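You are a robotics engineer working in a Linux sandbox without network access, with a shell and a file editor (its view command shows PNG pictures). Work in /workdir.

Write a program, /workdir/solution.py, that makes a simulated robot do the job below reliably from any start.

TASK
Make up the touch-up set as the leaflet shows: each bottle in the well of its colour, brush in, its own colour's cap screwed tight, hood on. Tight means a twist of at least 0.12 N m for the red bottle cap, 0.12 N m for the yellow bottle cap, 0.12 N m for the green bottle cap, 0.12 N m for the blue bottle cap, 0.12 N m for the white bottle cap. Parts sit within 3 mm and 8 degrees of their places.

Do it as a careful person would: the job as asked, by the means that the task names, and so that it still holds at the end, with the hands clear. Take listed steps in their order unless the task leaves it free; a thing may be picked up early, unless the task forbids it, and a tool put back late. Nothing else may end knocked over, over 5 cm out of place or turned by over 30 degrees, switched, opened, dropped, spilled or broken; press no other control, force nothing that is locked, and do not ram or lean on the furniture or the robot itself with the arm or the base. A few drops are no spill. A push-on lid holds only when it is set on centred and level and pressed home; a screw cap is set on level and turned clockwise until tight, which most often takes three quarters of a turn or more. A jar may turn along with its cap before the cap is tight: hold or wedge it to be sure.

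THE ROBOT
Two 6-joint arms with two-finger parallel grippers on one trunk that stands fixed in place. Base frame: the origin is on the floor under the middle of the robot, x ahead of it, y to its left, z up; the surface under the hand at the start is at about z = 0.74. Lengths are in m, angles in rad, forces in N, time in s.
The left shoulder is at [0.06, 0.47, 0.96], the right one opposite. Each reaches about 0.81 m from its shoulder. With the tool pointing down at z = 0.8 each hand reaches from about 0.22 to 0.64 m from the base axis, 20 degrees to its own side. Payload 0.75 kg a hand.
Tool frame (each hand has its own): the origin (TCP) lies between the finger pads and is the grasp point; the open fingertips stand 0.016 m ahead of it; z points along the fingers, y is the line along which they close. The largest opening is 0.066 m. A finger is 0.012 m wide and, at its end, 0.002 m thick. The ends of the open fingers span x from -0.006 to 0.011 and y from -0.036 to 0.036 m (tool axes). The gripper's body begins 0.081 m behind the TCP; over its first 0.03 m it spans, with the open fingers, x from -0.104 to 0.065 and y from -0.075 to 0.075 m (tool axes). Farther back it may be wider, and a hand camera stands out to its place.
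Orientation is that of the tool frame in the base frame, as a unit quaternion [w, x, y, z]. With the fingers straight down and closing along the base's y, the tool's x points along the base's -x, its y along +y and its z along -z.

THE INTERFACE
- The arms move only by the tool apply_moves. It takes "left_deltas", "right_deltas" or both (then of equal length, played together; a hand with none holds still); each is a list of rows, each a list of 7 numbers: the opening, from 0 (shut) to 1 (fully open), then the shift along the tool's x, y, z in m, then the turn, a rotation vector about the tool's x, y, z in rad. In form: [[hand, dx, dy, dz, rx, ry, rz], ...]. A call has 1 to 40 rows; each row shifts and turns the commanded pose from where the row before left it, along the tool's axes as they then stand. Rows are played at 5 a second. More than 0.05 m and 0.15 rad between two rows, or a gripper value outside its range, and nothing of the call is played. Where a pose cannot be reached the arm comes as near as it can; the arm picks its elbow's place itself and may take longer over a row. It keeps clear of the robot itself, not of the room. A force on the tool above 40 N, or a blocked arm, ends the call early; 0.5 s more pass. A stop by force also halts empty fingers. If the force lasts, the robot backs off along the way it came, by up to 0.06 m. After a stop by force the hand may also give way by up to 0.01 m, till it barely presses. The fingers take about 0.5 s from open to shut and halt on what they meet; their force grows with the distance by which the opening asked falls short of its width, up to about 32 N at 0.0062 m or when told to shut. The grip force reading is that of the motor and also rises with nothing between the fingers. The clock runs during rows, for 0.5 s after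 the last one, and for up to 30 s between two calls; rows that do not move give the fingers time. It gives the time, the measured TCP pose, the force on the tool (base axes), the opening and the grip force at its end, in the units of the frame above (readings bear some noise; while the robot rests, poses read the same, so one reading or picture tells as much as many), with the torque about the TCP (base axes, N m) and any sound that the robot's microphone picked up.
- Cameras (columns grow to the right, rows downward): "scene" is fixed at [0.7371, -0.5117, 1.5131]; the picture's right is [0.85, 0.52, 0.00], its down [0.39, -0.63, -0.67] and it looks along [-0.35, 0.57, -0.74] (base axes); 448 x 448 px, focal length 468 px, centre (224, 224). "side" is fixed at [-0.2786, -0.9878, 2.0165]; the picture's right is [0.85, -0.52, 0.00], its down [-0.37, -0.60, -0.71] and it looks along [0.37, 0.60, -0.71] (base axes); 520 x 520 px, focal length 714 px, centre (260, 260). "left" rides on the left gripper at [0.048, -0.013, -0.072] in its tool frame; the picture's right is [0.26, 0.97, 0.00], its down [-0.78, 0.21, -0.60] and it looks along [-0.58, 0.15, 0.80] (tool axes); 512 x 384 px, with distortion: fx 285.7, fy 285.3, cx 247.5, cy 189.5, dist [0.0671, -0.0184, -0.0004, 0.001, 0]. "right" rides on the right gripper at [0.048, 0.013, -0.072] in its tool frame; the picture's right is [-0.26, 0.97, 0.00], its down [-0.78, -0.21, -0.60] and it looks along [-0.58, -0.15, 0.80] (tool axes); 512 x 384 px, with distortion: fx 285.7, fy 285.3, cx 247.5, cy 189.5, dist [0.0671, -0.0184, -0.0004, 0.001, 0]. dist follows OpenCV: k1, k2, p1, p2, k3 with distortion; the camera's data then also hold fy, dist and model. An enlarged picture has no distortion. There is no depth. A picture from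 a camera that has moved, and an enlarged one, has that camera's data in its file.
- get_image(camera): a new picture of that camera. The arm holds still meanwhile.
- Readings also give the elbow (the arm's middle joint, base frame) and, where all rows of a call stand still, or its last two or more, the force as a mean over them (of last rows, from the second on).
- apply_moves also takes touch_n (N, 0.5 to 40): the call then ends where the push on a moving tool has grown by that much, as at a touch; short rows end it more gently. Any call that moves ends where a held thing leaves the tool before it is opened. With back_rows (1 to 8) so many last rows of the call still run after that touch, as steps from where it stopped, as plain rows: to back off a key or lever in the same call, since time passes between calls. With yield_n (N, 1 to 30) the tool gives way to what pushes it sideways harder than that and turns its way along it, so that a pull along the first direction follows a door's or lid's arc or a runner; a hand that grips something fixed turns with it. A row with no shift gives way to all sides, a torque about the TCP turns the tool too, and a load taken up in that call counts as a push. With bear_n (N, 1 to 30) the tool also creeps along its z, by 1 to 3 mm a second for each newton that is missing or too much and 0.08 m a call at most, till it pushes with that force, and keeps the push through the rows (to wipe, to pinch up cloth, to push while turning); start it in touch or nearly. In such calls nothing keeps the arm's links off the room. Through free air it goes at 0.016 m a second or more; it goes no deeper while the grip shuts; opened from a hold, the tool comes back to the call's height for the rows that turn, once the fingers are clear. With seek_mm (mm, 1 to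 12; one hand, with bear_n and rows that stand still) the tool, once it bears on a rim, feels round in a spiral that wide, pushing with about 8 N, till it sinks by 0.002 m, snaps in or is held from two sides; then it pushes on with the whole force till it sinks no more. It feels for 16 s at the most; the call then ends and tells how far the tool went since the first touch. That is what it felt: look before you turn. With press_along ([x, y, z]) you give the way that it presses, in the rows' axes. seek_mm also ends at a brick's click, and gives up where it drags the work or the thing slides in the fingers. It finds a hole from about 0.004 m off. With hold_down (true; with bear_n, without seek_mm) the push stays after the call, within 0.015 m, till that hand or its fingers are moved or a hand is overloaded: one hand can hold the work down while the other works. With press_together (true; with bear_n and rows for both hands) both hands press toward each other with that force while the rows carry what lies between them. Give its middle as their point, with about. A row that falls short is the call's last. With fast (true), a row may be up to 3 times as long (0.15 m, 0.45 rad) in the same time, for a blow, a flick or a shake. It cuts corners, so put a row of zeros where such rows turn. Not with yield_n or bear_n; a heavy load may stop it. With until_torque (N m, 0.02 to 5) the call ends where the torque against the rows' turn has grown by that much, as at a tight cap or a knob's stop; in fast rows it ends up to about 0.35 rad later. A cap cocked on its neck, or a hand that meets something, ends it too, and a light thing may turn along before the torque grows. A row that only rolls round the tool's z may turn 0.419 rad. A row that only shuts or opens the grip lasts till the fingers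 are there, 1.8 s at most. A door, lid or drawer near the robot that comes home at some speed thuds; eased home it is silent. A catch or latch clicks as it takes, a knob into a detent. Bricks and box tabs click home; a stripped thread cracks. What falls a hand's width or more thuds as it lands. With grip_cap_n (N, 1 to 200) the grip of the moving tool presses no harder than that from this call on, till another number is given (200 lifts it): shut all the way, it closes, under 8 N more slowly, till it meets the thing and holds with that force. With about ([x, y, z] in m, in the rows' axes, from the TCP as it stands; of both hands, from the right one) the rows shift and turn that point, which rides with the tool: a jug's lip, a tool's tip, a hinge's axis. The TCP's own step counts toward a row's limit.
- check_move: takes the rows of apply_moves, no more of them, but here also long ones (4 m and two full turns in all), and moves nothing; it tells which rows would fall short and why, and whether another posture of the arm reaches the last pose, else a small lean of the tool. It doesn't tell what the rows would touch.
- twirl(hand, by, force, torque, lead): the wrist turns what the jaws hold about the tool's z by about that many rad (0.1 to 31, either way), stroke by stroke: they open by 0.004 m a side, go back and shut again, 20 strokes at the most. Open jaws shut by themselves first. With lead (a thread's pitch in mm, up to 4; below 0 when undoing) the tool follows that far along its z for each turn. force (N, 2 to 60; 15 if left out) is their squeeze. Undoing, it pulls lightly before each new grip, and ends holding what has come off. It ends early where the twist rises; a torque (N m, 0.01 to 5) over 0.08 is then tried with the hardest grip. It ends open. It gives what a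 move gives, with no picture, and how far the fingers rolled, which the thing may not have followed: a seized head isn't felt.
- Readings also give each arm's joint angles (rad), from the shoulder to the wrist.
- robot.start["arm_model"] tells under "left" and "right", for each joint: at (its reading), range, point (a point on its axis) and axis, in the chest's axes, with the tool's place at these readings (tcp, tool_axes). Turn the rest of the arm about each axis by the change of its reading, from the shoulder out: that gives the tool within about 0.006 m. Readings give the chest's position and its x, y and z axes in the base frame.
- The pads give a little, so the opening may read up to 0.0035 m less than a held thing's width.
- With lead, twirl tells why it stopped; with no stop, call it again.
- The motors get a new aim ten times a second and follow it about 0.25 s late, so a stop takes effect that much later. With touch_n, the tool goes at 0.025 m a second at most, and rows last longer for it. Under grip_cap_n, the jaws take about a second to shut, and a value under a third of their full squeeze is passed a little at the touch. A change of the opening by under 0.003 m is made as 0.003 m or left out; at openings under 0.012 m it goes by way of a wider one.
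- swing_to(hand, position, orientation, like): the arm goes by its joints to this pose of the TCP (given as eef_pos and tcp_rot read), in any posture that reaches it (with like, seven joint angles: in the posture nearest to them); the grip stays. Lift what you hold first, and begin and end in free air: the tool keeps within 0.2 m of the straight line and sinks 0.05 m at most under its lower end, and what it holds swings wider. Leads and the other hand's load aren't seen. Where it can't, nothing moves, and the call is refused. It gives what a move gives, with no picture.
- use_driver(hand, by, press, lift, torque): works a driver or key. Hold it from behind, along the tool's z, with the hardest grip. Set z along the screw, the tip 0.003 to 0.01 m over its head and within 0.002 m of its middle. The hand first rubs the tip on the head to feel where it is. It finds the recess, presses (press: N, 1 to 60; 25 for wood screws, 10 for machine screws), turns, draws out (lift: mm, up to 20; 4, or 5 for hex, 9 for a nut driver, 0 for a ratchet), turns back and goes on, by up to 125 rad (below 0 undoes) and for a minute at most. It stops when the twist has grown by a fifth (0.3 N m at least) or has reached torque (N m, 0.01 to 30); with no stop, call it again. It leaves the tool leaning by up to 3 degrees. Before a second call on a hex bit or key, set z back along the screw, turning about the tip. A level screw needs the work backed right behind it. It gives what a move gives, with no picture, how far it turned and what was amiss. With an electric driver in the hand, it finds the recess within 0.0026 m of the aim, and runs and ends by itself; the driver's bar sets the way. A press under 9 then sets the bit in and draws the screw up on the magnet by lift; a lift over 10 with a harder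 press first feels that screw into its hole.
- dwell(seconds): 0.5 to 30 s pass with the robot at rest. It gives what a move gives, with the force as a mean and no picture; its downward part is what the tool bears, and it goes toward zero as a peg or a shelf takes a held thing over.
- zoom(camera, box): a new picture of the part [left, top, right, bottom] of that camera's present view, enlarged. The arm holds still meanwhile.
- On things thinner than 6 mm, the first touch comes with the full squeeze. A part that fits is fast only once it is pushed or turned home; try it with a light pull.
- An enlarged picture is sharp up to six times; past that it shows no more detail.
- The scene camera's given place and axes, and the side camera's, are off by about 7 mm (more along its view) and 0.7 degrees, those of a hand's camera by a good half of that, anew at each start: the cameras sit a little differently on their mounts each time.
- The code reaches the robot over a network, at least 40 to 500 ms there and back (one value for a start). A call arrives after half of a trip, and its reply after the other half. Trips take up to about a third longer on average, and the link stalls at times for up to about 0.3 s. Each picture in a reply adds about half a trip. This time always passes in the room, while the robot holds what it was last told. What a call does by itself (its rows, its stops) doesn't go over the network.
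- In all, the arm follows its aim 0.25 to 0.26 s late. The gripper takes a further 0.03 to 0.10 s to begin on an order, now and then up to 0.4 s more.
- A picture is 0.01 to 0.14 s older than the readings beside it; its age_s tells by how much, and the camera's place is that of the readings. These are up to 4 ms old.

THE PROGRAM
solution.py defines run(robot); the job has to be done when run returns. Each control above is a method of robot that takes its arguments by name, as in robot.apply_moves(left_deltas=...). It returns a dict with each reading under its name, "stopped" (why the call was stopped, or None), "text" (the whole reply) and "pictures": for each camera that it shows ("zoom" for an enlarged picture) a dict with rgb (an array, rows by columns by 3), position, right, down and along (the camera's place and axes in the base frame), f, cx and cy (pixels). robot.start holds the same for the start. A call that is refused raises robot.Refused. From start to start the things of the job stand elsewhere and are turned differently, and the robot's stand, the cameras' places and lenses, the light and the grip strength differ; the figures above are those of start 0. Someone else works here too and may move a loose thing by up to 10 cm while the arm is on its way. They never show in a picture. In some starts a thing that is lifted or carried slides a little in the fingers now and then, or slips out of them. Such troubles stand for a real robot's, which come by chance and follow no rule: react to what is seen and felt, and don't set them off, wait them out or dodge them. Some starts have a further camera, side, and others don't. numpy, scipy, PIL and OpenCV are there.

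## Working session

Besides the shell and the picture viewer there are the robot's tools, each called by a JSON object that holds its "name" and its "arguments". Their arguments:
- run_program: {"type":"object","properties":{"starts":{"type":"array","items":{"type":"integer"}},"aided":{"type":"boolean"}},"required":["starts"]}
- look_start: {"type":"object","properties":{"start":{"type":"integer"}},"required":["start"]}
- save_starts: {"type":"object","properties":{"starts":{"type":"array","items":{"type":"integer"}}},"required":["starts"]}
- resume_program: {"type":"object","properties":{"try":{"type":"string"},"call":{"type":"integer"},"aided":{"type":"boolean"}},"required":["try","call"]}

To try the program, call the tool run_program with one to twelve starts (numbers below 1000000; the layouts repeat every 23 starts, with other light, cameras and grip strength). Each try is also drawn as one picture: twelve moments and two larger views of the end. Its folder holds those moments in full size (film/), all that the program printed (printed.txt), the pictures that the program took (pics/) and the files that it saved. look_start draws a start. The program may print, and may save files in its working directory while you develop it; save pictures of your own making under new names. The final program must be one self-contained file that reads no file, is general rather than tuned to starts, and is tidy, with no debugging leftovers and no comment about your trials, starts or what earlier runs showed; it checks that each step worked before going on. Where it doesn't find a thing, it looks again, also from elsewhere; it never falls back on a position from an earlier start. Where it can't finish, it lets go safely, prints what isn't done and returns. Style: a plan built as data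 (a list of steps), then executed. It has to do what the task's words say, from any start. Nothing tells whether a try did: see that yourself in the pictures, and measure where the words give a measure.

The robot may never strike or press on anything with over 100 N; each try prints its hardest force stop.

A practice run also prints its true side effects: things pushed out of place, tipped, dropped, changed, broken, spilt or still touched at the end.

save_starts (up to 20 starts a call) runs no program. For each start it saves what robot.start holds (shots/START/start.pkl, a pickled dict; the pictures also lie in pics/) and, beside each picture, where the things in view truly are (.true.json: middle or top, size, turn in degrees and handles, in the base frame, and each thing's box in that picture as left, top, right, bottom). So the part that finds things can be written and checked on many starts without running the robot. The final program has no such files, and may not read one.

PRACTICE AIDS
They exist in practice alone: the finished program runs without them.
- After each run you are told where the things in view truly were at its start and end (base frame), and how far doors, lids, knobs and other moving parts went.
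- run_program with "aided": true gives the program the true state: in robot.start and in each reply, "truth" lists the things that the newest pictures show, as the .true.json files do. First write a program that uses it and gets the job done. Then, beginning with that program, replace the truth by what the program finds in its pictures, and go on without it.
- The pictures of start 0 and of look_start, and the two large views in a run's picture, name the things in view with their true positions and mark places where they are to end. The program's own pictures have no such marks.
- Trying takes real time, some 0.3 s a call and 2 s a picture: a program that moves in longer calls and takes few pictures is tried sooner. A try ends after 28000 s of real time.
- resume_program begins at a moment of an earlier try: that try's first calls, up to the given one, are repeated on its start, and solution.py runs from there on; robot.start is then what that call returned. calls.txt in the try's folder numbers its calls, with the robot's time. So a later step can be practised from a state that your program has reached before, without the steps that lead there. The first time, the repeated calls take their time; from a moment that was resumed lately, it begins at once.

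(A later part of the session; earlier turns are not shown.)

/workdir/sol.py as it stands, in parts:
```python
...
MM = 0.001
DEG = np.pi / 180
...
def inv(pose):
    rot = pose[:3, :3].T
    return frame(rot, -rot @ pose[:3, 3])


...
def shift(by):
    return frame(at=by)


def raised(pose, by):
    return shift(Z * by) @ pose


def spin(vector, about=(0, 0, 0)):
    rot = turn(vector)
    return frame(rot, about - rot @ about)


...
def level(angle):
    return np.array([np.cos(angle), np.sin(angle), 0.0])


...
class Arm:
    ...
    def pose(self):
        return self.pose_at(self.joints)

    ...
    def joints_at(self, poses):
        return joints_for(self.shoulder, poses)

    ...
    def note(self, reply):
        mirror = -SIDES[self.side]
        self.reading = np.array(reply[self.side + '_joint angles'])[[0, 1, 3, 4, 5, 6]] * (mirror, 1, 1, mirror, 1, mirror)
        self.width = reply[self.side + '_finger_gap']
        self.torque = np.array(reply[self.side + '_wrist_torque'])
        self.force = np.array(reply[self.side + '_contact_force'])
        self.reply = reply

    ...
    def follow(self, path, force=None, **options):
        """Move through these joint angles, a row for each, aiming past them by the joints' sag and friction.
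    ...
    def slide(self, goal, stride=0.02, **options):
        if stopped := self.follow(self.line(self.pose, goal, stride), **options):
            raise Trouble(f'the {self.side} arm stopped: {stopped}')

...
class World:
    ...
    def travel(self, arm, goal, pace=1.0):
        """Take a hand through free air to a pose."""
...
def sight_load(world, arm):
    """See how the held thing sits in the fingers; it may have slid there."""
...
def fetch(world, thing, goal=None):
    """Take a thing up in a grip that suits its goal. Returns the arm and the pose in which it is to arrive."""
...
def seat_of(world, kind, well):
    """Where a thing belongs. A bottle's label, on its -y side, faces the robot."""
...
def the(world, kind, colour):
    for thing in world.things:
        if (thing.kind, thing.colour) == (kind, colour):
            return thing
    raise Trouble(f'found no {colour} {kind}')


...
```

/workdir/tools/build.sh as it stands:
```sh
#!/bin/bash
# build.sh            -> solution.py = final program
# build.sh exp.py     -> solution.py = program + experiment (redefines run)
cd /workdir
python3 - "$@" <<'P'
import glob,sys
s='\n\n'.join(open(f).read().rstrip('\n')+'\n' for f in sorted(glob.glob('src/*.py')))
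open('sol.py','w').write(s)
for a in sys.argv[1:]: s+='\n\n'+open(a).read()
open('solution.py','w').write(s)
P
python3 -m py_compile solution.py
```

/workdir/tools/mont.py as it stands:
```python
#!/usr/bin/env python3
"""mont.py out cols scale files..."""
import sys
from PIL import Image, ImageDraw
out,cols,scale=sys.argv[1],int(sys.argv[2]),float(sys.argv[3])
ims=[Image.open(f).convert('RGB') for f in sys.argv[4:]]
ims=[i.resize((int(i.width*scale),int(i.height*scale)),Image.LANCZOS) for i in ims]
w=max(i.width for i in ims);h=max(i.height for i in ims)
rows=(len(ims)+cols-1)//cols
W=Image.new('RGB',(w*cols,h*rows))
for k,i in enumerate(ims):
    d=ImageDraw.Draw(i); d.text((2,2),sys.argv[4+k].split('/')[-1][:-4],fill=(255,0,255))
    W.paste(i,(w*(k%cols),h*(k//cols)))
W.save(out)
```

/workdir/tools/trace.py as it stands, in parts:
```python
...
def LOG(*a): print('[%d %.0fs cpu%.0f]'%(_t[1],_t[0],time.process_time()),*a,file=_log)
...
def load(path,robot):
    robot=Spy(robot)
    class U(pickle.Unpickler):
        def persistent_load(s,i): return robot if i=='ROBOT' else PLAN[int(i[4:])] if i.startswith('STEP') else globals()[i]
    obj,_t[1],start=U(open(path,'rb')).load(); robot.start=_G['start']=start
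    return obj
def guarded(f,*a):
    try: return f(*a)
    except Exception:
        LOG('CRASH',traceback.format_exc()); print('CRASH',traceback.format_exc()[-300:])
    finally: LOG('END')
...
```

View /workdir/runs/022_start5/film.png

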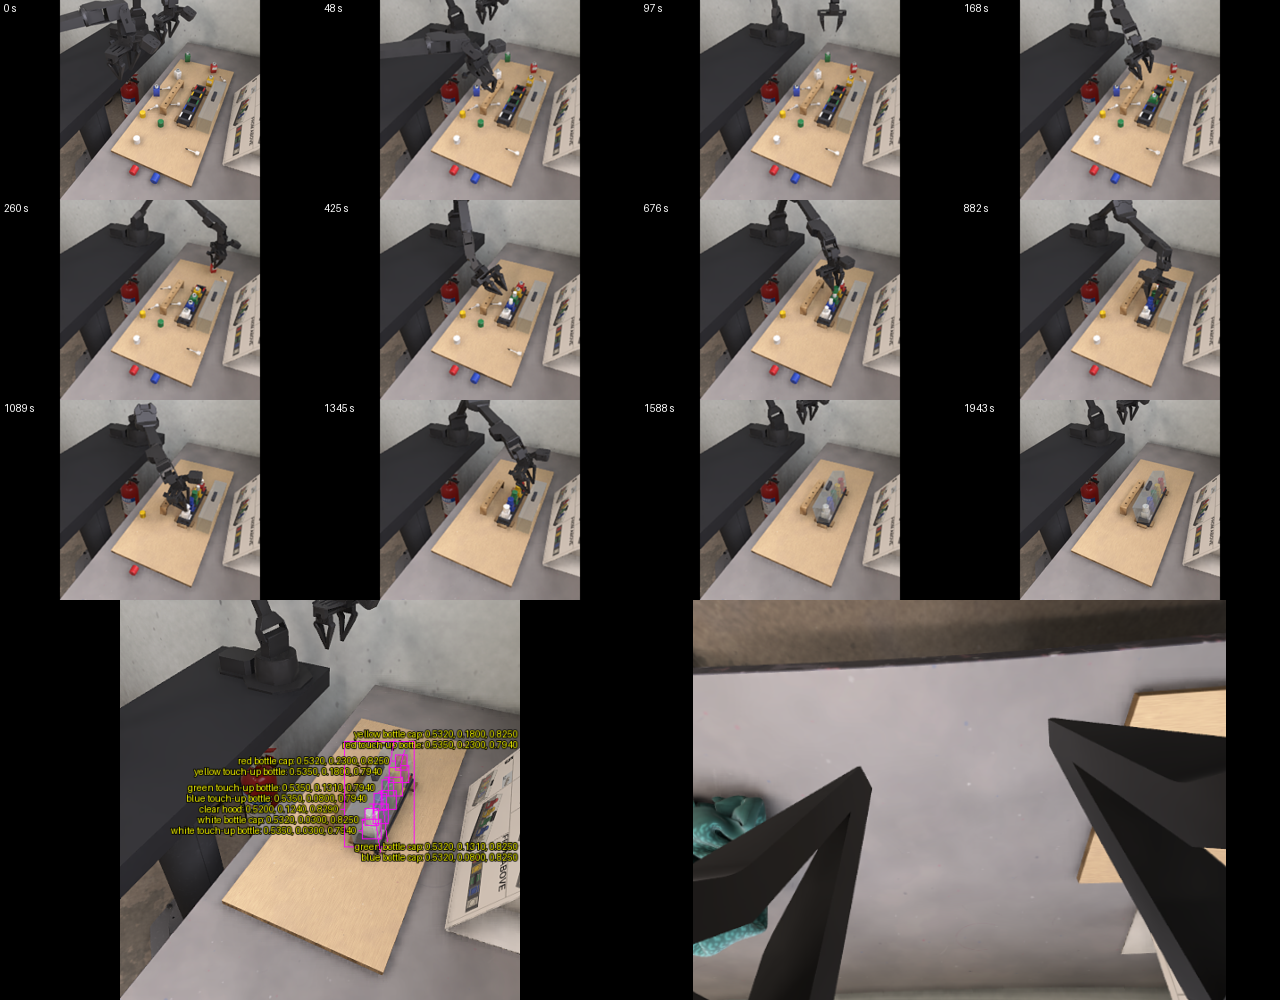

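```bash
cd /workdir && awk '/step hood on/{f=1} f' runs/022_start5/log.txt | head -40 | cut -c1-230; echo; awk '/step red cap/{f=1} f' runs/022_start18/log.txt | head -70 | cut -c1-200
```

```text
[690 1342s cpu229] step hood on
[690 1342s cpu229] plan hood 11.6 left w50 tilt30>30 to [0.533 0.127 0.813] checks 4
[692 1345s cpu230] pic 156 locate hood 0.98 132 0.97 [ 0.6 -0.6 -0.8  0.  -0.1 -0.4] | true-est [1.6 5.  0.7] yaw -90 tilt 0
[694 1348s cpu230] at grip [ 1.6 -0.   1.3 -0.1 -0.1  0.1]
[695 1349s cpu230] take hood width 49.5 of 50.0 open 66
[698 1353s cpu230] pic 157 load hood 0.82 137 1 [ 0.1  0.2  0.4 -0.1  0.3  0.1] | true-est [1.5 5.5 2.1] yaw -90 tilt 1
[699 1353s cpu230] pic 158 tray 0.00 0 0.00
[700 1354s cpu230] lower h 80 aside [0. 0.] miss [-0.7 -0.  -2.7] F [ 1.1 -1.3  0.3]
[701 1356s cpu230] lower h 67 aside [0.3 0. ] miss [-2.  -0.2 -3.8] F [ 1.2 -1.8  1.2]
[702 1357s cpu230] lower h 24 aside [0.3 0. ] miss [-0.3  0.8 -5.2] F [ 1.  -1.5  0.1]
[703 1358s cpu230] lower h 10 aside [ 0.4 -0.3] miss [3.7 0.3 6.1] F [ 1.1 -0.3  8. ]
[704 1360s cpu230] lower h 32 aside [ 0.4 -0.3] miss [ 0.  -3.5 -3.9] F [ 0.2  0.6 -6.7]
[705 1360s cpu230] pic 159 load hood 0.92 125 2 [-26.7   0.1  14.5  -0.1 -37.6   0.1] | true-est [-29.9   5.2   1.4] yaw -90 tilt 2
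[705 1360s cpu230] TROUBLE hood on: out of reach
[706 1361s cpu230] draw out [45.  0.  0.] -6.2 -1.4
[715 1375s cpu231] pic 160 locate hood 0.25 285 0.12 [-4.4 -0.5 -0.1  0.  -0.  -0.1] | true-est [-8.4 -3.  16.1] yaw -89 tilt 17
[717 1378s cpu232] pic 161 tray 0.43 90 0.42
[719 1381s cpu233] pic 162 tray 0.51 73 0.49
[721 1384s cpu233] pic 163 tray 0.43 47 0.39
[723 1388s cpu234] pic 164 tray 0.68 70 0.69
[725 1390s cpu235] pic 165 tray 0.75 32 0.60
[727 1393s cpu236] pic 166 tray 0.53 74 0.47
[729 1396s cpu237] pic 167 tray 0.75 11 0.63
[731 1402s cpu237] pic 168 tray 0.00 0 0.00
[733 1405s cpu237] pic 169 tray 0.00 0 0.00
[735 1409s cpu238] pic 170 tray 0.64 40 0.64
[738 1416s cpu238] pic 171 tray 0.46 76 0.43
[740 1418s cpu239] pic 172 tray 0.54 106 0.50
[742 1422s cpu240] pic 173 tray 0.35 47 0.20
[744 1425s cpu241] pic 174 tray 0.50 48 0.39
[746 1428s cpu242] pic 175 tray 0.47 60 0.40
[748 1432s cpu242] pic 176 tray 0.00 0 0.00
[750 1438s cpu242] pic 177 tray 0.00 0 0.00
[752 1442s cpu243] pic 178 tray 0.47 33 0.45
[754 1446s cpu243] pic 179 tray 0.51 49 0.47
[756 1450s cpu244] pic 180 fixed 0.87 69
[760 1450s cpu244] pic 181 fixed 0.53 153
[760 1450s cpu253] find dark hood 0.70 of 0.53 0.53 0.47 0.39 0.23 0.42 0.32 0.33 0.32 0.30 0.41 0.65 0.64 0.70 0.40 0.49 0.35
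[766 1471s cpu264] find dark hood 0.63 of 0.53 0.53 0.47 0.39 0.23 0.42 0.32 0.25 0.33 0.32 0.30 0.40 0.49 0.35 0.60 0.63 0.53
[772 1492s cpu274] find dark hood 0.71 of 0.52 0.53 0.47 0.39 0.27 0.42 0.32 0.33 0.32 0.30 0.49 0.56 0.71 0.47 0.66 0.25

[502 1063s cpu151] step red cap screwed tight
[502 1063s cpu151] plan red cap 13.4 left w26 tilt30>30 to [0.483 0.133 0.829] checks 4
[505 1072s cpu151] pic 102 locate red cap 1.00 67 1.00 [ 0.9 -2.8 -1.  -0.  -0.1 -0.7] | true-est [2.9 0.5 0.6] yaw -7 tilt 0
[507 1075s cpu151] at grip [ 0.1  0.4  2.  -0.1 -0.5 -0.1]
[508 1076s cpu151] take red cap width 23.9 of 26.0 open 42
[511 1080s cpu151] pic 103 load red cap 0.99 68 1 [-1.4  0.2 -2.1  0.1 -0.6 -0. ] | true-est [2.9 0.2 1.4] yaw -5 tilt 0
[512 1080s cpu151] pic 104 tray 0.94 37 0.95
[513 1082s cpu152] lower h 22 aside [0. 0.] miss [-2.   0.7 -0.8] F [0.  0.8 3. ]
[514 1084s cpu152] lower h 9 aside [ 0.8 -0.3] miss [ 0.  -2.6  5.8] F [-6.3  3.5  9.6]
[515 1085s cpu152] lower h 30 aside [ 0.8 -0.3] miss [-0.6  2.1 -0.6] F [ 0.3 -0.1 -4.9]
[516 1085s cpu152] pic 105 load red cap 1.00 69 1 [ 0.  -0.  -0.1 -0.1 -3.   0.1] | true-est [ 2.7 -0.2  1.5] yaw -4 tilt 2
[517 1086s cpu152] lower h 22 aside [ 0.8 -0.3] miss [-1.1  0.3 -2.4] F [-6.8  4.   0.9]
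[518 1088s cpu152] lower h 9 aside [ 1.3 -0.4] miss [ 0.3 -1.2 -1.4] F [1.6 0.2 2.5]
[519 1089s cpu152] lower h -2 aside [ 1.3 -0.4] miss [ 0.9 -2.4  5.1] F [-1.1  0.8  9.5]
[520 1090s cpu152] lower h 18 aside [ 1.3 -0.4] miss [ 1.8  1.1 -1.8] F [ 0.3 -0.5 -4.7]
[521 1090s cpu152] pic 106 load red cap 0.99 69 1 [ 0.  0. -0.  0.  0.  0.] | true-est [2.7 0.1 1.4] yaw -4 tilt 1
[522 1092s cpu152] lower h 9 aside [ 2.8 -0.4] miss [ 1.5 -0.4 -2.6] F [-2.3  2.8  1.2]
[523 1093s cpu152] lower h -2 aside [ 2.8 -0.4] miss [ 2.7 -2.   5.9] F [-0.7  1.3 10.2]
[524 1094s cpu152] lower h 18 aside [ 2.8 -0.4] miss [ 2.7  0.4 -1. ] F [ 0.3 -0.4 -5.3]
[525 1094s cpu152] pic 107 load red cap 0.98 69 1 [-0.   0.  -0.   0.2  0.3 -0.1] | true-est [ 3.4 -0.3  1.5] yaw -4 tilt 1
[526 1095s cpu152] lower h 9 aside [-0.2 -0.4] miss [-1.6 -0.5 -1.3] F [ 1.3 -0.9  2.7]
[527 1097s cpu152] lower h -2 aside [-0.2 -0.4] miss [-1.6 -1.6  5.9] F [-7.2  3.6 10.5]
[528 1098s cpu152] lower h 18 aside [-0.2 -0.4] miss [-0.7  0.9 -0.9] F [ 0.6 -0.2 -4.2]
[529 1098s cpu152] pic 108 load red cap 0.99 69 1 [ 0. -0. -0.  0. -0.  0.] | true-est [ 2.7 -0.9  1.3] yaw -4 tilt 1
[530 1099s cpu152] lower h 9 aside [1.3 1.1] miss [ 0.5  1.  -0.3] F [ 1.8 -1.3  2.6]
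[531 1100s cpu152] lower h -2 aside [1.3 1.1] miss [ 1.3 -1.   6.6] F [-2.1  1.7  8.8]
[532 1102s cpu152] lower h 18 aside [1.3 1.1] miss [ 1.2  0.8 -1.6] F [-0.4 -0.3 -5.1]
[533 1102s cpu152] pic 109 load red cap 0.98 69 1 [-0.  0.  0.  0.  0.  0.] | true-est [ 3.1 -0.4  1.3] yaw -4 tilt 1
[534 1103s cpu152] lower h 9 aside [ 1.3 -1.9] miss [ 1.7 -1.4 -2.5] F [ 1.  -0.1  2.1]
[535 1104s cpu152] lower h -2 aside [ 1.3 -1.9] miss [ 3.  -3.7  6.2] F [-1.9  2.4 11.3]
[536 1106s cpu152] lower h 18 aside [ 1.3 -1.9] miss [ 1.4 -1.9  2. ] F [-0.1  0.1 -4.7]
[537 1106s cpu152] pic 110 load red cap 0.99 67 1 [-0.   0.  -0.   0.3  0.9 -0.1] | true-est [ 2.8 -0.6  1.1] yaw -4 tilt 1
[538 1107s cpu152] lower h 9 aside [3.3 1.6] miss [ 4.6 -2.2  8.3] F [-1.1  0.9 10.4]
[539 1108s cpu152] lower h 30 aside [3.3 1.6] miss [ 0.2  4.5 -5.3] F [ 6.9 -4.5 -1.6]
[540 1108s cpu152] pic 111 load red cap 0.99 67 1 [ 0. -0. -0.  0.  0. -0.] | true-est [3.3 0.  0.9] yaw -4 tilt 1
[541 1110s cpu152] lower h 9 aside [-0.7 -2.4] miss [ 1.7 -4.3  8.3] F [0.5 0.9 9.7]
[542 1111s cpu152] lower h 30 aside [-0.7 -2.4] miss [-1.5 -2.7  0.8] F [-1.  -0.1 -3.1]
[543 1111s cpu152] pic 112 load red cap 0.96 67 1 [-0. -0.  0.  0. -0. -0.] | true-est [ 3.  -0.3  0.8] yaw -4 tilt 1
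[544 1113s cpu152] lower h 22 aside [ 3.3 -2.4] miss [ 0.6 -1.2 -2.8] F [-6.9  3.4  1.9]
[545 1114s cpu152] lower h 9 aside [ 3.8 -2.8] miss [ 3.6 -3.4  6.8] F [-7.7  3.7 10. ]
[546 1115s cpu152] lower h 30 aside [ 3.8 -2.8] miss [ 5.8 -3.3 -1.6] F [-0.2 -0.1 -4.4]
[547 1115s cpu152] pic 113 load red cap 0.96 67 1 [-0. -0.  0.  0.  0. -0.] | true-est [3.1 0.1 1.4] yaw -4 tilt 0
[548 1117s cpu152] lower h 22 aside [-0.2  1.2] miss [ 1.3 -0.8  2.5] F [ 7.6 -5.5 -1.3]
[549 1118s cpu152] lower h 9 aside [-1.5  2.4] miss [-2.2  2.6 -1. ] F [ 2.2 -1.9  3.6]
[550 1119s cpu152] lower h -2 aside [-1.5  2.4] miss [-0.7  0.7  6.4] F [-0.8 -0.4 11.5]
[551 1121s cpu152] lower h 18 aside [-1.5  2.4] miss [-1.9  3.6  1.6] F [ 0.9 -0.9 -4.2]
[552 1121s cpu152] pic 114 load red cap 0.99 67 1 [ 0. -0. -0. -0. -0. -0.] | true-est [ 2.6 -0.4  1.7] yaw -4 tilt 0
[552 1121s cpu152] TROUBLE red cap screwed tight: the red cap would not go in
[556 1127s cpu152] pic 115 load red cap 1.00 66 1 [ 0.   0.   0.1 -0.   0.1  0. ] | true-est [3.2 0.6 1. ] yaw -4 tilt 1
[558 1129s cpu152] down [-0.4 -0.1 -1.4 -0.1 -0.1  0.2]
[567 1145s cpu153] pic 116 locate red bottle 0.76 117 0.65 [ 1.   0.8 -0.2 -0.   0.1 -0.4] | true-est [ 3.2 -1.   0.3] yaw -90 tilt 0
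[567 1145s cpu153] pic 117 locate red cap 0.29 131 0.21 [-3.9 -2.5 -0.2  0.  -0.1  0. ] | true-est [ -99.9 -266.5  -58.7] yaw -4 tilt 0
[567 1145s cpu153] pic 118 locate red cap 0.26 166 0.22 [-4.5 -4.6 -0.2  0.  -0.   0.1] | true-est [ -99.3 -264.5  -63.8] yaw -4 tilt 0
[567 1145s cpu153] pic 119 locate brush 0.96 73 0.93 [ 0.   1.5 -0.4  0.  -0.  -0.1] | true-est [ 3.2 -1.6  0.7] yaw 29 tilt 0
[569 1150s cpu153] pic 120 tray 0.89 79 0.88
[571 1152s cpu154] pic 121 tray 0.89 111 0.88
[573 1155s cpu154] pic 122 tray 0.91 59 0.76
[575 1158s cpu155] pic 123 tray 0.77 68 0.76
[577 1160s cpu155] pic 124 tray 0.89 39 0.90
[579 1163s cpu155] pic 125 tray 0.81 72 0.77
[581 1166s cpu155] pic 126 tray 0.96 29 0.91
[583 1172s cpu155] pic 127 tray 0.00 0 0.00
[585 1176s cpu156] pic 128 tray 0.67 103 0.63
[587 1180s cpu156] pic 129 tray 0.92 49 0.90
[590 1187s cpu156] pic 130 tray 0.83 76 0.75
[592 1189s cpu157] pic 131 tray 0.86 50 0.83
[594 1193s cpu157] pic 132 tray 0.63 90 0.58
[596 1200s cpu158] pic 133 tray 0.77 89 0.71
[598 1202s cpu158] pic 134 tray 0.81 46 0.77
[600 1205s cpu159] pic 135 tray 0.79 78 0.75
```

```bash
cd /workdir && awk '/step red cap/{n++} n==2' runs/022_start18/log.txt | head -40 | cut -c1-200; grep -h -E "step .* cap|lower|TROUBLE" runs/022_start{18,0,5,6}/log.txt | awk '/step .* cap/{f=1; printf "\n%s %s: ", $5,$6; next} /TROUBLE/{printf "TROUBLE"} f&&/lower/{ $1=$2=$3=$4=""; if ($6=="-2") {sub(/.*miss/,""); printf "%s |", $0}}' | cut -c1-330
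```

```text
[617 1225s cpu166] step red cap screwed tight
[617 1225s cpu166] plan red cap 13.5 left w26 tilt30>30 to [0.484 0.133 0.829] checks 4
[619 1238s cpu166] pic 142 locate red cap 1.00 67 1.00 [ 0.4 -2.6 -0.9 -0.  -0.1 -1.5] | true-est [3.8 1.4 0.5] yaw -4 tilt 0
[621 1241s cpu166] at grip [-0.5  0.8 -3.1  0.3 -0.3 -0.3]
[622 1242s cpu166] take red cap width 24.3 of 26.0 open 42
[625 1246s cpu167] pic 143 load red cap 1.00 79 1 [-1.6  0.3 -2.  -0.7 -0.6  0.4] | true-est [3.3 0.4 1.5] yaw -4 tilt 2
[626 1246s cpu167] pic 144 tray 0.75 52 0.71
[627 1249s cpu167] lower h 22 aside [0. 0.] miss [ 1.9 -0.4 -0.6] F [0.8 0.4 2.3]
[628 1250s cpu167] lower h 9 aside [-0.7  0.2] miss [-0.9 -0.2 -1.8] F [ 1.9 -0.1  2.7]
[629 1252s cpu167] lower h -2 aside [-0.7  0.2] miss [ 0.5 -0.7  6.2] F [-1.5  0.3  8.7]
[630 1253s cpu167] lower h 18 aside [-0.7  0.2] miss [ 0.3  1.5 -2.5] F [ 1.  -1.7 -4.2]
[631 1253s cpu167] pic 145 load red cap 1.00 79 1 [ 0.  -0.  -0.1  0.  -0.  -0. ] | true-est [ 3.4 -0.4  0.8] yaw -4 tilt 1
[632 1254s cpu167] lower h 9 aside [-0.7  0.2] miss [-0.1 -0.9 -0.3] F [ 0.6 -1.   3. ]
[633 1256s cpu167] lower h -2 aside [-0.7  0.2] miss [ 0.  -1.5  5. ] F [-3.3  0.9  9.5]
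[634 1257s cpu167] lower h 18 aside [-0.7  0.2] miss [ 0.9  1.  -0.4] F [ 2.9 -2.3 -3.2]
[635 1257s cpu167] pic 146 load red cap 1.00 79 1 [-0.  -0.  -0.   0.1  0.  -0. ] | true-est [ 3.3 -0.1  1.3] yaw -4 tilt 1
[636 1258s cpu167] lower h 9 aside [0.8 0.2] miss [2.5 0.4 7.6] F [-7.6  4.1  8.2]
[637 1260s cpu167] lower h 30 aside [0.8 0.2] miss [ 0.5  1.3 -1.5] F [ 0.1  0.6 -4.2]
[638 1260s cpu167] pic 147 load red cap 1.00 79 1 [-0.  -0.   0.   0.1  0.  -0. ] | true-est [ 3.8 -0.5  1.6] yaw -4 tilt 0
[639 1261s cpu167] lower h 22 aside [-2.2  0.2] miss [-1.2  0.7 -0.6] F [ 0.4 -0.8  2.2]
[640 1262s cpu167] lower h 9 aside [-2.4 -0.1] miss [-2.7  1.1  0.6] F [1.6 0.7 2.2]
[641 1264s cpu167] lower h -2 aside [-2.4 -0.1] miss [-2.2 -3.3  6.1] F [-5.2  3.2  8.4]
[642 1265s cpu167] lower h 18 aside [-2.4 -0.1] miss [-1.3  1.1 -1.6] F [ 0.2  0.  -4.2]
[643 1265s cpu168] pic 148 load red cap 0.99 79 1 [ 0.   0.  -0.  -0.  -0.1  0. ] | true-est [ 3.2 -0.4  1.2] yaw -4 tilt 0
[644 1266s cpu168] lower h 9 aside [-0.9  1.4] miss [-0.5  1.6 -2.2] F [0.2 0.  2.6]
[645 1267s cpu168] lower h -2 aside [-0.9  1.4] miss [ 1.2 -0.3  6.5] F [-0.4  0.2  8.9]
[646 1269s cpu168] lower h 18 aside [-0.9  1.4] miss [0.2 2.9 2.2] F [ 2.5 -1.4 -3.5]
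[647 1269s cpu168] pic 149 load red cap 1.00 77 1 [-0.  -0.  -0.   0.1  0.1 -0. ] | true-est [ 3.8 -0.5  1.5] yaw -4 tilt 0
[648 1270s cpu168] lower h 9 aside [-0.9 -1.6] miss [-2.  -1.5  1.1] F [1.1 0.  2.4]
[649 1271s cpu168] lower h -2 aside [-0.9 -1.6] miss [-1.4 -1.4  1.6] F [-2.1  1.3  4.7]
[652 1274s cpu168] pic 150 locate red cap 0.75 102 0.53 [-0.3 -2.5  2.9 -0.3 -0.1  0.4] | true-est [3.5 0.4 2.2] yaw -4 tilt 0
[652 1274s cpu168] pic 151 locate red cap 0.91 102 0.86 [-0.7 -1.4 -1.3 -0.1  0.1 -0.2] | true-est [ 3.8 -0.6  1.3] yaw -4 tilt 0
[654 1282s cpu168] pic 152 locate red cap 0.74 90 0.67 [-0.3  1.5 -0.7 -0.1 -0.1  0.2] | true-est [ 4.1 -2.1  2. ] yaw -4 tilt 0
[654 1282s cpu168] strokes left 28 tilt 0
[657 1294s cpu168] stroke 202 total 202 w 24.3 T [0.08 0.23 0.06] F [ 6.2 -4.8 -1.3] off [-0.6 -1.3  1.9]
[661 1311s cpu168] stroke 202 total 404 w 24.3 T [0.04 0.07 0.03] F [ 6.3 -6.2 -0.8] off [-1.8 -1.1 -1.6]
[665 1328s cpu168] stroke 203 total 607 w 23.9 T [0.13 0.35 0.08] F [ 7.2 -6.5  0.7] off [-0.9 -1.3  0.6]
[669 1345s cpu169] stroke 183 total 790 w 24.3 T [-0.12 -0.16 -0.2 ] F [-3.2  2.  -0.6] off [-1.7 -2.1 -0.7]
[674 1355s cpu169] stroke 3 total 793 w 24.3 T [ 0.11  0.15 -0.01] F [ 4.3 -3.4  0. ] off [-1.9  0.7 -0.4]
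[677 1358s cpu169] step hood on

green cap:  [1.7 0.4 4.2] F [1.4 1.3 9.1] | [-0.2 1. 4.4] F [-7.6 -9.7 3.3] |
blue cap:  [-0.1 1.7 -0. ] F [3.9 2.9 7. ] |
yellow cap:  [1.5 1.4 5.8] F [0.7 2.6 7.3] | [2.4 3.2 5.7] F [5.9 4.5 9.6] | [0.9 2.1 5.3] F [-1.6 -1.7 5.9] | [1.3 1.5 0.4] F [0.7 1.9 3.3] |
white cap:  [ 1.3 -0.3 0.3] F [1.5 2. 5.7] |
red cap:  [ 0.9 -2.4 5.1] F [-1.1 0.8 9.5] | [ 2.7 -2. 5.9] F [-0.7 1.3 10.2] | [-1.6 -1.6 5.9] F [-7.2 3.6 10.5] | [ 1.3 -1. 6.6] F [-2.1 1.7 8.8] | [ 3. -3.7 6.2] F [-1.9 2.4 11.3] | [-0.7 0.7 6.4] F [-0.8 -0.4 11.5] |TROUBLE
red cap:  [ 0.5 -0.7 6.2] F [-1.5 0.3 8.7] | [ 0. -1.5 5. ] F [-3.3 0.9 9.5] | [-2.2 -3.3 6.1] F [-5.2 3.2 8.4] | [ 1.2 -0.3 6.5] F [-0.4 0.2 8.9] | [-1.4 -1.4 1.6] F [-2.1 1.3 4.7] | [0.8 0.6 2.1] F [-0.9 0. 2.9] |TROUBLE [-1.2 1.7 -0.1] F [-5.9 5.9 5.3] | [-0.4 0.7 -0.2] F [-1.2 0.9 4.6] | [0.2 0.4 1.8] F [-2. -0.5 6.5] | [-1.
green cap:  [1.1 1.7 6.5] F [-3.8 -4.8 6. ] | [1.4 2.7 6.6] F [-1. 0.7 9.5] | [2.9 2.4 5.9] F [-3.4 -6.4 5.8] | [2.8 1.2 5.4] F [ 1.1 1.5 10.6] | [-0.5 -0.2 5.7] F [ 1.3 -2.7 6.4] | [3.9 2.1 4.1] F [1.5 1.8 4.4] | [4.9 3.4 4.8] F [-4.2 -7.5 2.9] |
blue cap:  [0.7 0.7 0.3] F [0.8 2. 3.3] |
yellow cap:  [0.4 0.2 0.4] F [ 1.9 -2.1 8.8] |
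white cap:  [-0.1 1.4 5.6] F [ 2.6 2.5 14.7] | [-0.9 1.3 5.9] F [-9.8 -8. 9. ] | [-0.6 1.9 6. ] F [ 2.2 3.8 14.7] | [0.6 1.7 1.6] F [-2.1 -0.4 5.7] | [-0.8 0.2 -0.1] F [ 1.5 -1.9 4.8] | [ 0.1 -2. 14.3] F [ 6.2 -5.1 4. ] | [ 0.1 -0.5 0.2] F [ 6.5 -5.4 8.1] | [-1.9 -0.8 0.6] F [-5.1 1.8 1.6] | [ 0.2 -1.8 1.1] F [ 5.4 -3.8 5.3] | [
green cap:  [ 1.5 -1.7 5.6] F [ 2.4 -1.6 9.3] | [ 0. -1. 6.] F [1. 0.1 6.5] | [ 2.4 -0.7 5.2] F [ 1.4 -1.4 10.2] | [0.5 0.7 5.3] F [-3.9 1.8 8. ] | [ 2.1 -0.9 6.3] F [-3.6 2.5 7.6] | [ 3.8 -0.2 5.6] F [ 2.2 -1.5 10.9] | [ 0.7 -3. 6.2] F [ 3.9 -1.5 10.6] | [ 1.1 -3.1 0.7] F [1.8 1. 5. ] |
blue cap:  [0.8 0.8 7.4] F [-4.3 -3.4 4.6] | [-0.2 -0.7 1.4] F [-10.7 -10.3 5.3] |
yellow cap: TROUBLE
white cap:  [ 2.1 -0.8 6. ] F [1.1 1. 8.3] | [ 1.8 -0.6 2.1] F [2.8 2.3 6. ] |
red cap:  [-0.1 -0.9 -0.2] F [ 5.1 -1.6 6.9] |
yellow cap:  [-0.5 -0.4 0.3] F [ 1.5 -1.5 6.6] |TROUBLETROUBLETROUBLETROUBLETROUBLE [ 1.3 -1.3 0.9] F [-10.3 12.9 4.8] | [ 0.3 -1. -0. ] F [-4.4 -6.1 1.6] | [1.8 0.1 1.4] F [4.6 0. 4.1] | [1.2 0.4 1.6] F [-6.1 2.2 1. ] | [0.7 0.9 1.1] F [-10.7 -6. 4.2] | [0.1 0.4 2.6] F [ 3.3 -2.4 2.3] | [-0.4 2.1 1. ] F [-5.6 -5. 3.4] | [0.7 1.
green cap:  [0.6 0.9 5.2] F [-1.5 -0.4 6.3] | [-0.5 1.9 0.8] F [2.9 1.4 3.7] |
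blue cap:  [0.6 1.1 0.5] F [1.1 1.2 5.7] |
yellow cap:  [3.2 0.1 4.1] F [-2.1 1.5 6.1] | [2.7 0.3 3.2] F [ 2.5 -1.6 1.2] |
white cap:  [-0.1 0.1 1.1] F [4. 3. 3.3] |
red cap: TROUBLE
red cap:  [ 0.2 0.1 -0.3] F [-0.6 0.2 4.2] |TROUBLE [3.9 1. 3.1] F [ 0.3 -0.7 3. ] |
```

```bash
cd /workdir && python3 tools/mont.py /tmp/m.png 4 0.62 runs/022_start18/tr/{0103,0104,0105,0106,0107,0110,0116,0119}.jpg
```

```text
(no output)
```

View /tmp/m.png

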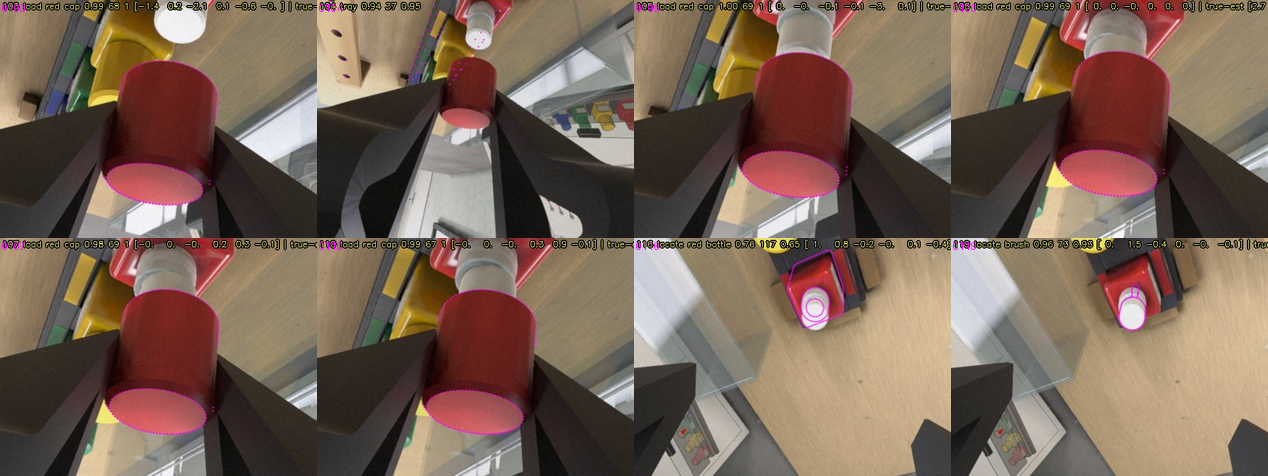

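```bash
cd /workdir && grep -h -A14 "step hood" runs/022_start18/log.txt | cut -c1-200;  awk '/step hood on/{f=1} f' runs/022_start6/log.txt | grep -E "step|plan|hood|lower|TROUBLE" | cut -c1-190 | head -90
```

```text
[677 1358s cpu169] step hood on
[677 1358s cpu169] plan hood 12.8 left w50 tilt38>37 to [0.482 0.032 0.813] checks 4
[680 1369s cpu169] pic 153 locate hood 1.00 118 1.00 [ 1.4 -0.2 -1.2  0.  -0.3 -0. ] | true-est [ 2.2 -1.4  0.5] yaw -90 tilt 0
[682 1372s cpu169] at grip [-0.4  1.4 -0.5  0.1 -0.1  0.4]
[683 1373s cpu169] take hood width 49.4 of 50.0 open 66
[686 1377s cpu170] pic 154 load hood 0.60 149 2 [-1.  -0.1 -0.5  0.1  1.7 -0.1] | true-est [ 0.9 -1.7  0.2] yaw -90 tilt 1
[687 1377s cpu170] pic 155 tray 0.60 50 0.52
[688 1380s cpu170] lower h 80 aside [0. 0.] miss [ 0.2  1.9 -4.3] F [-0.3 -1.6  1.7]
[689 1381s cpu170] lower h 67 aside [-0.1 -0.7] miss [-1.3  1.1 -3.7] F [ 1.  -0.5  0.6]
[690 1383s cpu170] lower h 24 aside [-0.1 -0.7] miss [-2.5  1.4 -3.5] F [0.3 0.6 0.4]
[691 1384s cpu170] lower h 10 aside [ 0.9 -1.3] miss [ 0.6  0.8 -2.7] F [-2.   1.3  1.3]
[692 1385s cpu170] lower h -2 aside [ 0.9 -1.3] miss [0.8 0.6 2.1] F [-0.9  0.   2.9]
[695 1388s cpu171] pic 156 locate hood 0.79 118 0.72 [ 0.4  0.2  0.1  0.   0.2 -1. ] | true-est [ 2.6 -1.4 -0.1] yaw -90 tilt 0
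[696 1394s cpu171] END
[878 1478s cpu146] step hood on
[878 1478s cpu146] plan hood 29.1 left w51 tilt60>60 to [0.587 0.023 0.813] checks 4
[880 1485s cpu146] pic 168 locate hood 0.98 123 0.96 [ 1.5  0.3 -1.2  0.1 -0.1  1.5] | true-est [-2.5  8.4  0.5] yaw -90 tilt 0
[883 1489s cpu146] take hood width 51.0 of 51.0 open 66
[886 1493s cpu146] pic 169 load hood 0.94 156 1 [ 0.4 -0.1  1.3 -0.6  1.8  0.8] | true-est [-3.3  7.4  0.8] yaw -92 tilt 0
[888 1495s cpu147] lower h 80 aside [0. 0.] miss [ 1.   0.3 -1.8] F [-6.4  5.4 -0.8]
[889 1496s cpu147] lower h 67 aside [-0.4 -0.1] miss [-1.2 -1.  -4. ] F [ 0.7 -1.7  0.2]
[890 1498s cpu147] lower h 24 aside [-0.4 -0.1] miss [-0.6 -0.9 -2.6] F [ 0.1 -1.4  0. ]
[891 1500s cpu147] lower h 10 aside [-0.2  0.2] miss [ 2.5 -1.2  9. ] F [-1.6 -0.5  5.9]
[892 1501s cpu147] lower h 32 aside [-0.2  0.2] miss [-1.   2.9 -6.6] F [ 6.1 -6.2 -6. ]
[893 1501s cpu147] pic 171 load hood 0.95 155 1 [ 0.4 -0.1  0.4 -0.1  0.9  0.2] | true-est [-3.4  7.1  1.7] yaw -90 tilt 2
[894 1502s cpu147] lower h 10 aside [-0.2  0.2] miss [ 2.9 -1.   7.7] F [-6.   7.   3.5]
[895 1503s cpu147] lower h 32 aside [-0.2  0.2] miss [ 1.6  0.8 -1.7] F [ 7.2 -6.8 -6.1]
[896 1503s cpu147] pic 172 load hood 0.96 155 1 [ 0.2 -0.   0.2 -0.   0.4  0.1] | true-est [-4.5  7.1  1.2] yaw -91 tilt 2
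[897 1504s cpu147] lower h 24 aside [1.3 0.2] miss [ 2.1 -2.2 -0.5] F [-6.3  6.8  0.5]
[898 1505s cpu147] lower h 10 aside [1.1 1.1] miss [ 3.3 -1.3  7.9] F [ 1.4 -3.6  8.3]
[899 1507s cpu147] lower h 32 aside [1.1 1.1] miss [0.9 1.6 0.1] F [ 0.8 -0.8 -6.1]
[900 1507s cpu147] pic 173 load hood 0.96 155 1 [ 0.2 -0.   0.2  0.   0.4  0. ] | true-est [-4.7  7.   1. ] yaw -90 tilt 2
[901 1508s cpu147] lower h 24 aside [-1.9  1.1] miss [ 0.2  2.5 -1.4] F [-0.4 -0.6  0.5]
[902 1509s cpu147] lower h 10 aside [-2.6  0.1] miss [0.2 0.1 8.4] F [-4.2  3.7  6.4]
[903 1510s cpu147] lower h 32 aside [-2.6  0.1] miss [-2.7 -1.9 -0.5] F [ 1.  -0.4 -5.3]
[904 1510s cpu148] pic 174 load hood 0.96 155 1 [ 0.  -0.   0.1  0.   0.1  0. ] | true-est [-4.7  7.5  1.4] yaw -90 tilt 2
[905 1512s cpu148] lower h 24 aside [-1.1  1.6] miss [-1.6 -0.2 -1. ] F [ 0.7 -1.7  0. ]
[906 1513s cpu148] lower h 10 aside [-0.4  2.3] miss [-0.3 -0.6  9. ] F [-1.   0.2  5.1]
[907 1514s cpu148] lower h 33 aside [-0.4  2.3] miss [0.7 1.6 0.3] F [-0.4 -0.6 -6. ]
[908 1514s cpu148] pic 175 load hood 0.95 155 1 [ 0. -0. -0.  0.  0.  0.] | true-est [-3.8  7.   1.5] yaw -90 tilt 3
[909 1516s cpu148] lower h 24 aside [-0.4 -0.7] miss [ 0.7  1.5 -0.8] F [-5.2  6.1  0.5]
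[910 1517s cpu148] lower h 10 aside [-0.7 -1.9] miss [ 1.  -2.9  8.9] F [-0.6  2.2  4. ]
[911 1518s cpu148] lower h 32 aside [-0.7 -1.9] miss [-0.2 -3.6  1.5] F [ 2.5 -1.9 -5.4]
[912 1518s cpu148] pic 176 load hood 0.96 155 1 [ 0.  -0.   0.   0.   0.1  0. ] | true-est [-4.2  6.9  1.6] yaw -90 tilt 2
[913 1519s cpu148] lower h 24 aside [1.3 1.6] miss [ 1.8  1.4 -0.2] F [-0.5  0.   0. ]
[914 1520s cpu148] lower h 10 aside [1.4 1.8] miss [3.3 1.1 8. ] F [ 0.1 -1.9  4.1]
[915 1522s cpu148] lower h 32 aside [1.4 1.8] miss [ 1.3  1.9 -0.2] F [ 0.8  0.2 -6.2]
[916 1522s cpu148] pic 177 load hood 0.96 155 1 [ 0.  -0.   0.  -0.   0.1  0. ] | true-est [-4.8  6.8  1.5] yaw -90 tilt 3
[917 1523s cpu148] lower h 24 aside [-2.6 -2.2] miss [-3.3 -4.1  0.8] F [ 0.6 -0.5  0.3]
[918 1524s cpu148] lower h 10 aside [-2.1 -1.3] miss [-1.1 -3.9  8.6] F [-0.1 -1.8  5.2]
[919 1526s cpu148] lower h 32 aside [-2.1 -1.3] miss [-3.  -0.8 -0.8] F [ 0.2 -0.6 -4.8]
[920 1526s cpu148] pic 178 load hood 0.96 155 1 [ 0.1 -0.   0.2  0.   0.3  0. ] | true-est [-4.6  7.4  1.6] yaw -90 tilt 2
[921 1527s cpu148] lower h 24 aside [ 1.9 -1.3] miss [ 2.  -1.5  0.6] F [-5.5  5.   0.6]
[922 1528s cpu148] lower h 10 aside [ 1.9 -1.5] miss [ 3.4 -2.8  8. ] F [-1.  -1.1  4.8]
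[923 1530s cpu148] lower h 32 aside [ 1.9 -1.5] miss [ 3.2 -0.4 -1.2] F [ 0.2  0.3 -6.5]
[924 1530s cpu148] pic 179 load hood 0.96 155 1 [ 0.1 -0.   0.1  0.   0.2 -0. ] | true-est [-4.4  6.9  1.4] yaw -90 tilt 3
[925 1531s cpu148] lower h 24 aside [-2.1  2.5] miss [-0.4  3.9  1.4] F [ 7.8 -8.1 -5. ]
[926 1532s cpu148] lower h 10 aside [-2.7  1.7] miss [-0.4  1.2  8. ] F [-0.5  2.1  5. ]
[927 1534s cpu148] lower h 32 aside [-2.7  1.7] miss [-2.6  2.  -0.5] F [ 0.4  0.1 -6.2]
[928 1534s cpu148] pic 180 load hood 0.96 155 1 [ 0.2 -0.   0.2  0.   0.3  0. ] | true-est [-4.   7.6  1.5] yaw -90 tilt 3
[928 1534s cpu148] TROUBLE hood on: the hood would not go in
[932 1539s cpu148] pic 181 load hood 0.96 155 1 [ 0.  -0.   0.1  0.   0.1  0. ] | true-est [-3.7  8.1  1.5] yaw -89 tilt 3
[943 1561s cpu149] pic 182 locate hood 0.11 294 0.11 [-2.1 -2.  -0.2 -0.   0.  -0.6] | true-est [ 81.9   8.1 -11.8] yaw -89 tilt 0
[994 1635s cpu160] find dark hood 0.91 of 0.91
[994 1635s cpu160]     hood None [668.  20. 802.] axis [-0.  0.  1.] true-est [-0.9  8.6 -0.6] yaw -89 tilt 0
[994 1635s cpu160] step hood on
[994 1635s cpu161] plan hood 29.4 left w51 tilt60>60 to [0.587 0.023 0.813] checks 4
[996 1650s cpu161] pic 205 locate hood 0.98 127 0.96 [ 1.2 -0.1 -1.3  0.2 -0.1  1.3] | true-est [-2.1  8.7  0.7] yaw -89 tilt 0
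[999 1654s cpu161] take hood width 51.0 of 51.0 open 66
[1002 1657s cpu161] pic 206 load hood 0.95 157 1 [ 1.2 -0.   1.2 -0.5  1.8  0.6] | true-est [-3.3  6.9  1.5] yaw -91 tilt 1
[1004 1660s cpu162] lower h 80 aside [0. 0.] miss [ 0.5 -0.  -1.8] F [-6.2  5.8 -1. ]
[1005 1661s cpu162] lower h 67 aside [-0.2  0. ] miss [-1.5  0.  -3.3] F [ 1.2 -1.2  1.2]
[1006 1663s cpu162] lower h 24 aside [-0.2  0. ] miss [-1.  -0.2 -3.2] F [ 0.9 -0.1  0.9]
[1007 1664s cpu162] lower h 10 aside [0.2 0.1] miss [ 0.2 -2.5  8.5] F [-0.1 -1.3  6.1]
[1008 1665s cpu162] lower h 32 aside [0.2 0.1] miss [ 0.4 -0.6 -5.8] F [ 1.3 -1.3 -6.2]
[1009 1665s cpu162] pic 208 load hood 0.95 156 1 [ 0.2 -0.1  0.3 -0.1  0.7  0.2] | true-est [-3.8  7.1  1.3] yaw -91 tilt 2
[1010 1667s cpu162] lower h 10 aside [0.2 0.1] miss [ 1.8 -0.5  7.4] F [-2.9  1.5  7.1]
[1011 1668s cpu162] lower h 32 aside [0.2 0.1] miss [ 2.   1.3 -2.5] F [ 0.2  0.6 -6.7]
[1012 1668s cpu162] pic 209 load hood 0.95 156 1 [ 0.2 -0.   0.2 -0.1  0.5  0.1] | true-est [-3.9  7.2  1.1] yaw -91 tilt 2
[1013 1670s cpu162] lower h 10 aside [1.7 0.1] miss [4.8 1.5 1.5] F [-4.   3.6  0.6]
[1014 1671s cpu162] lower h -2 aside [1.7 0.1] miss [3.9 1.  3.1] F [ 0.3 -0.7  3. ]
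[1017 1673s cpu162] pic 210 locate hood 1.00 124 1.00 [ 0.3  0.9 -1.1  0.1 -0.2  0.7] | true-est [-1.9  7.3  1.1] yaw -90 tilt 0
```

```bash
cd /workdir && python3 tools/mont.py /tmp/m.png 3 0.8 runs/022_start5/tr/{0156,0157,0158,0159}.jpg runs/022_start18/tr/{0154,0155}.jpg
```

```text
(no output)
```

View /tmp/m.png

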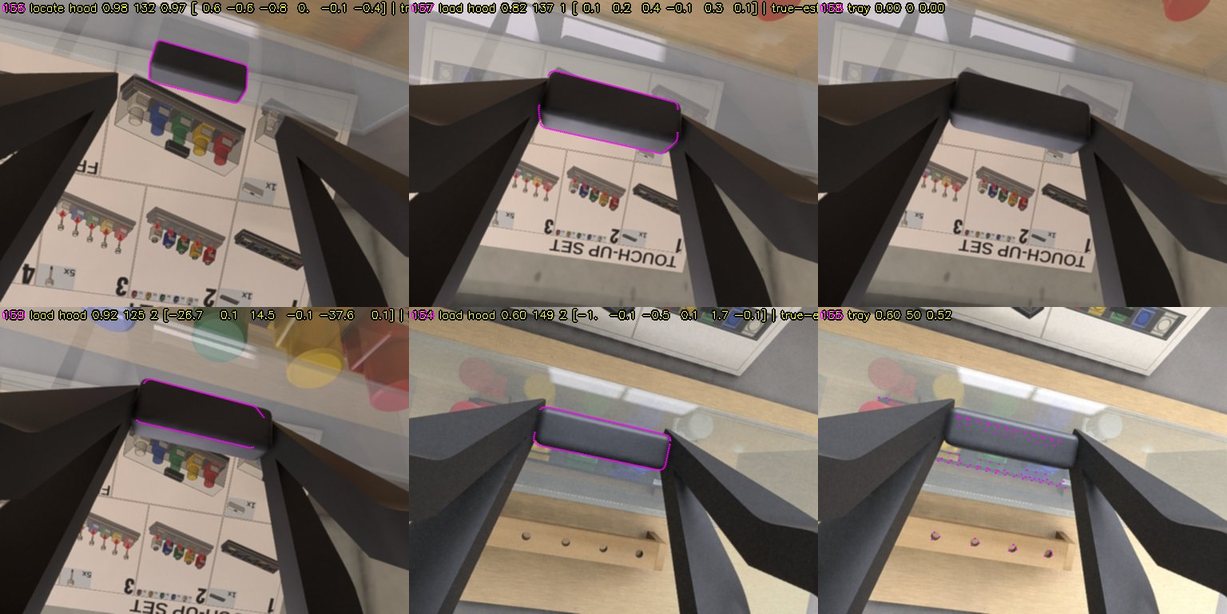

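```bash
cd /workdir && ls runs/022_start18/ck runs/022_start5/ck runs/022_start6/ck runs/022_start0/ck | tr '\n' ' '; cat > /tmp/e8.py <<'E'
def exp(robot):
    world,done=load('/workdir/runs/022_start18/ck/0502.pkl',robot)
    thing=the(world,'cap','red'); well='red'
    arm,end=fetch(world,thing,raised(seat_of(world,'cap',well),.005))
    world.travel(arm,raised(end,.042)@inv(thing.in_hand)); sight_load(world,arm)
    miss=lambda:((arm.pose@thing.in_hand)[:3,3]-end[:3,3])/MM
    def go(h,aside,**o): arm.slide(shift((*aside,h))@end@inv(thing.in_hand),0.008,**o)
    go(.022,(0,0)); go(.012,(0,0))
    k=0
    for mode in ['seek3','seek5','turn','wiggle']*5:
        k+=1; aside=level(k*2.3)[:2]*.0025
        go(.012,aside); go(.002,aside,force=-.5*Z); m0=miss(); t0=_t[0]
        if m0[2]<3: LOG(mode,'in at once',m0.round(1)); go(.012,(0,0)); continue
        txt=''
        if mode.startswith('seek'):
            r=world.robot.apply_moves(**{arm.side+'_deltas':[[0,0,0,0,0,0,0]]*3},bear_n=8,seek_mm=int(mode[4]),press_along=(arm.pose[:3,:3].T@-Z).tolist())
            arm.note(r); arm.aim_known=False; txt=r['text'][:260].replace('\n',' / ')+' STOP '+str(r['stopped'])
        elif mode=='turn':
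            poses=[raised(end,-.001)@spin(Z*a*DEG)@inv(thing.in_hand) for a in (0,5,10,15,20,25,30,25,20,15,10,5,0)]
            arm.follow(arm.joints_at(np.array(poses)),force=-.5*Z)
        else:
            poses=[shift(level(a*.9)*.004*(1-a/22)-.001*Z)@end@inv(thing.in_hand) for a in range(22)]
            arm.follow(arm.joints_at(np.array(poses)),force=-.5*Z)
        LOG(mode,'from',m0.round(1),'to',miss().round(1),'F',arm.force,'%.0fs'%(_t[0]-t0),txt)
        go(.012,(0,0)); sight_load(world,arm)
def run(robot): _G['start']=None; guarded(exp,robot)
E
tools/build.sh tools/trace.py /tmp/e8.py
```

```text
runs/022_start0/ck: 0063.pkl 0131.pkl 0146.pkl 0161.pkl 0189.pkl 0205.pkl 0234.pkl 0250.pkl 0333.pkl 0361.pkl 0389.pkl 0447.pkl 0503.pkl 0559.pkl 0615.pkl 0671.pkl 0750.pkl 0815.pkl 0864.pkl  runs/022_start18/ck: 0089.pkl 0108.pkl 0127.pkl 0142.pkl 0159.pkl 0174.pkl 0190.pkl 0208.pkl 0225.pkl 0258.pkl 0286.pkl 0346.pkl 0399.pkl 0453.pkl 0502.pkl 0617.pkl 0677.pkl  runs/022_start5/ck: 0079.pkl 0102.pkl 0124.pkl 0139.pkl 0154.pkl 0169.pkl 0198.pkl 0227.pkl 0256.pkl 0290.pkl 0321.pkl 0408.pkl 0470.pkl 0529.pkl 0594.pkl 0648.pkl 0690.pkl 0772.pkl 0828.pkl 0878.pkl 0934.pkl  runs/022_start6/ck: 0096.pkl 0123.pkl 0151.pkl 0195.pkl 0223.pkl 0242.pkl 0260.pkl 0291.pkl 0323.pkl 0353.pkl 0381.pkl 0471.pkl 0560.pkl 0626.pkl 0687.pkl 0814.pkl 0878.pkl 0994.pkl 
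```

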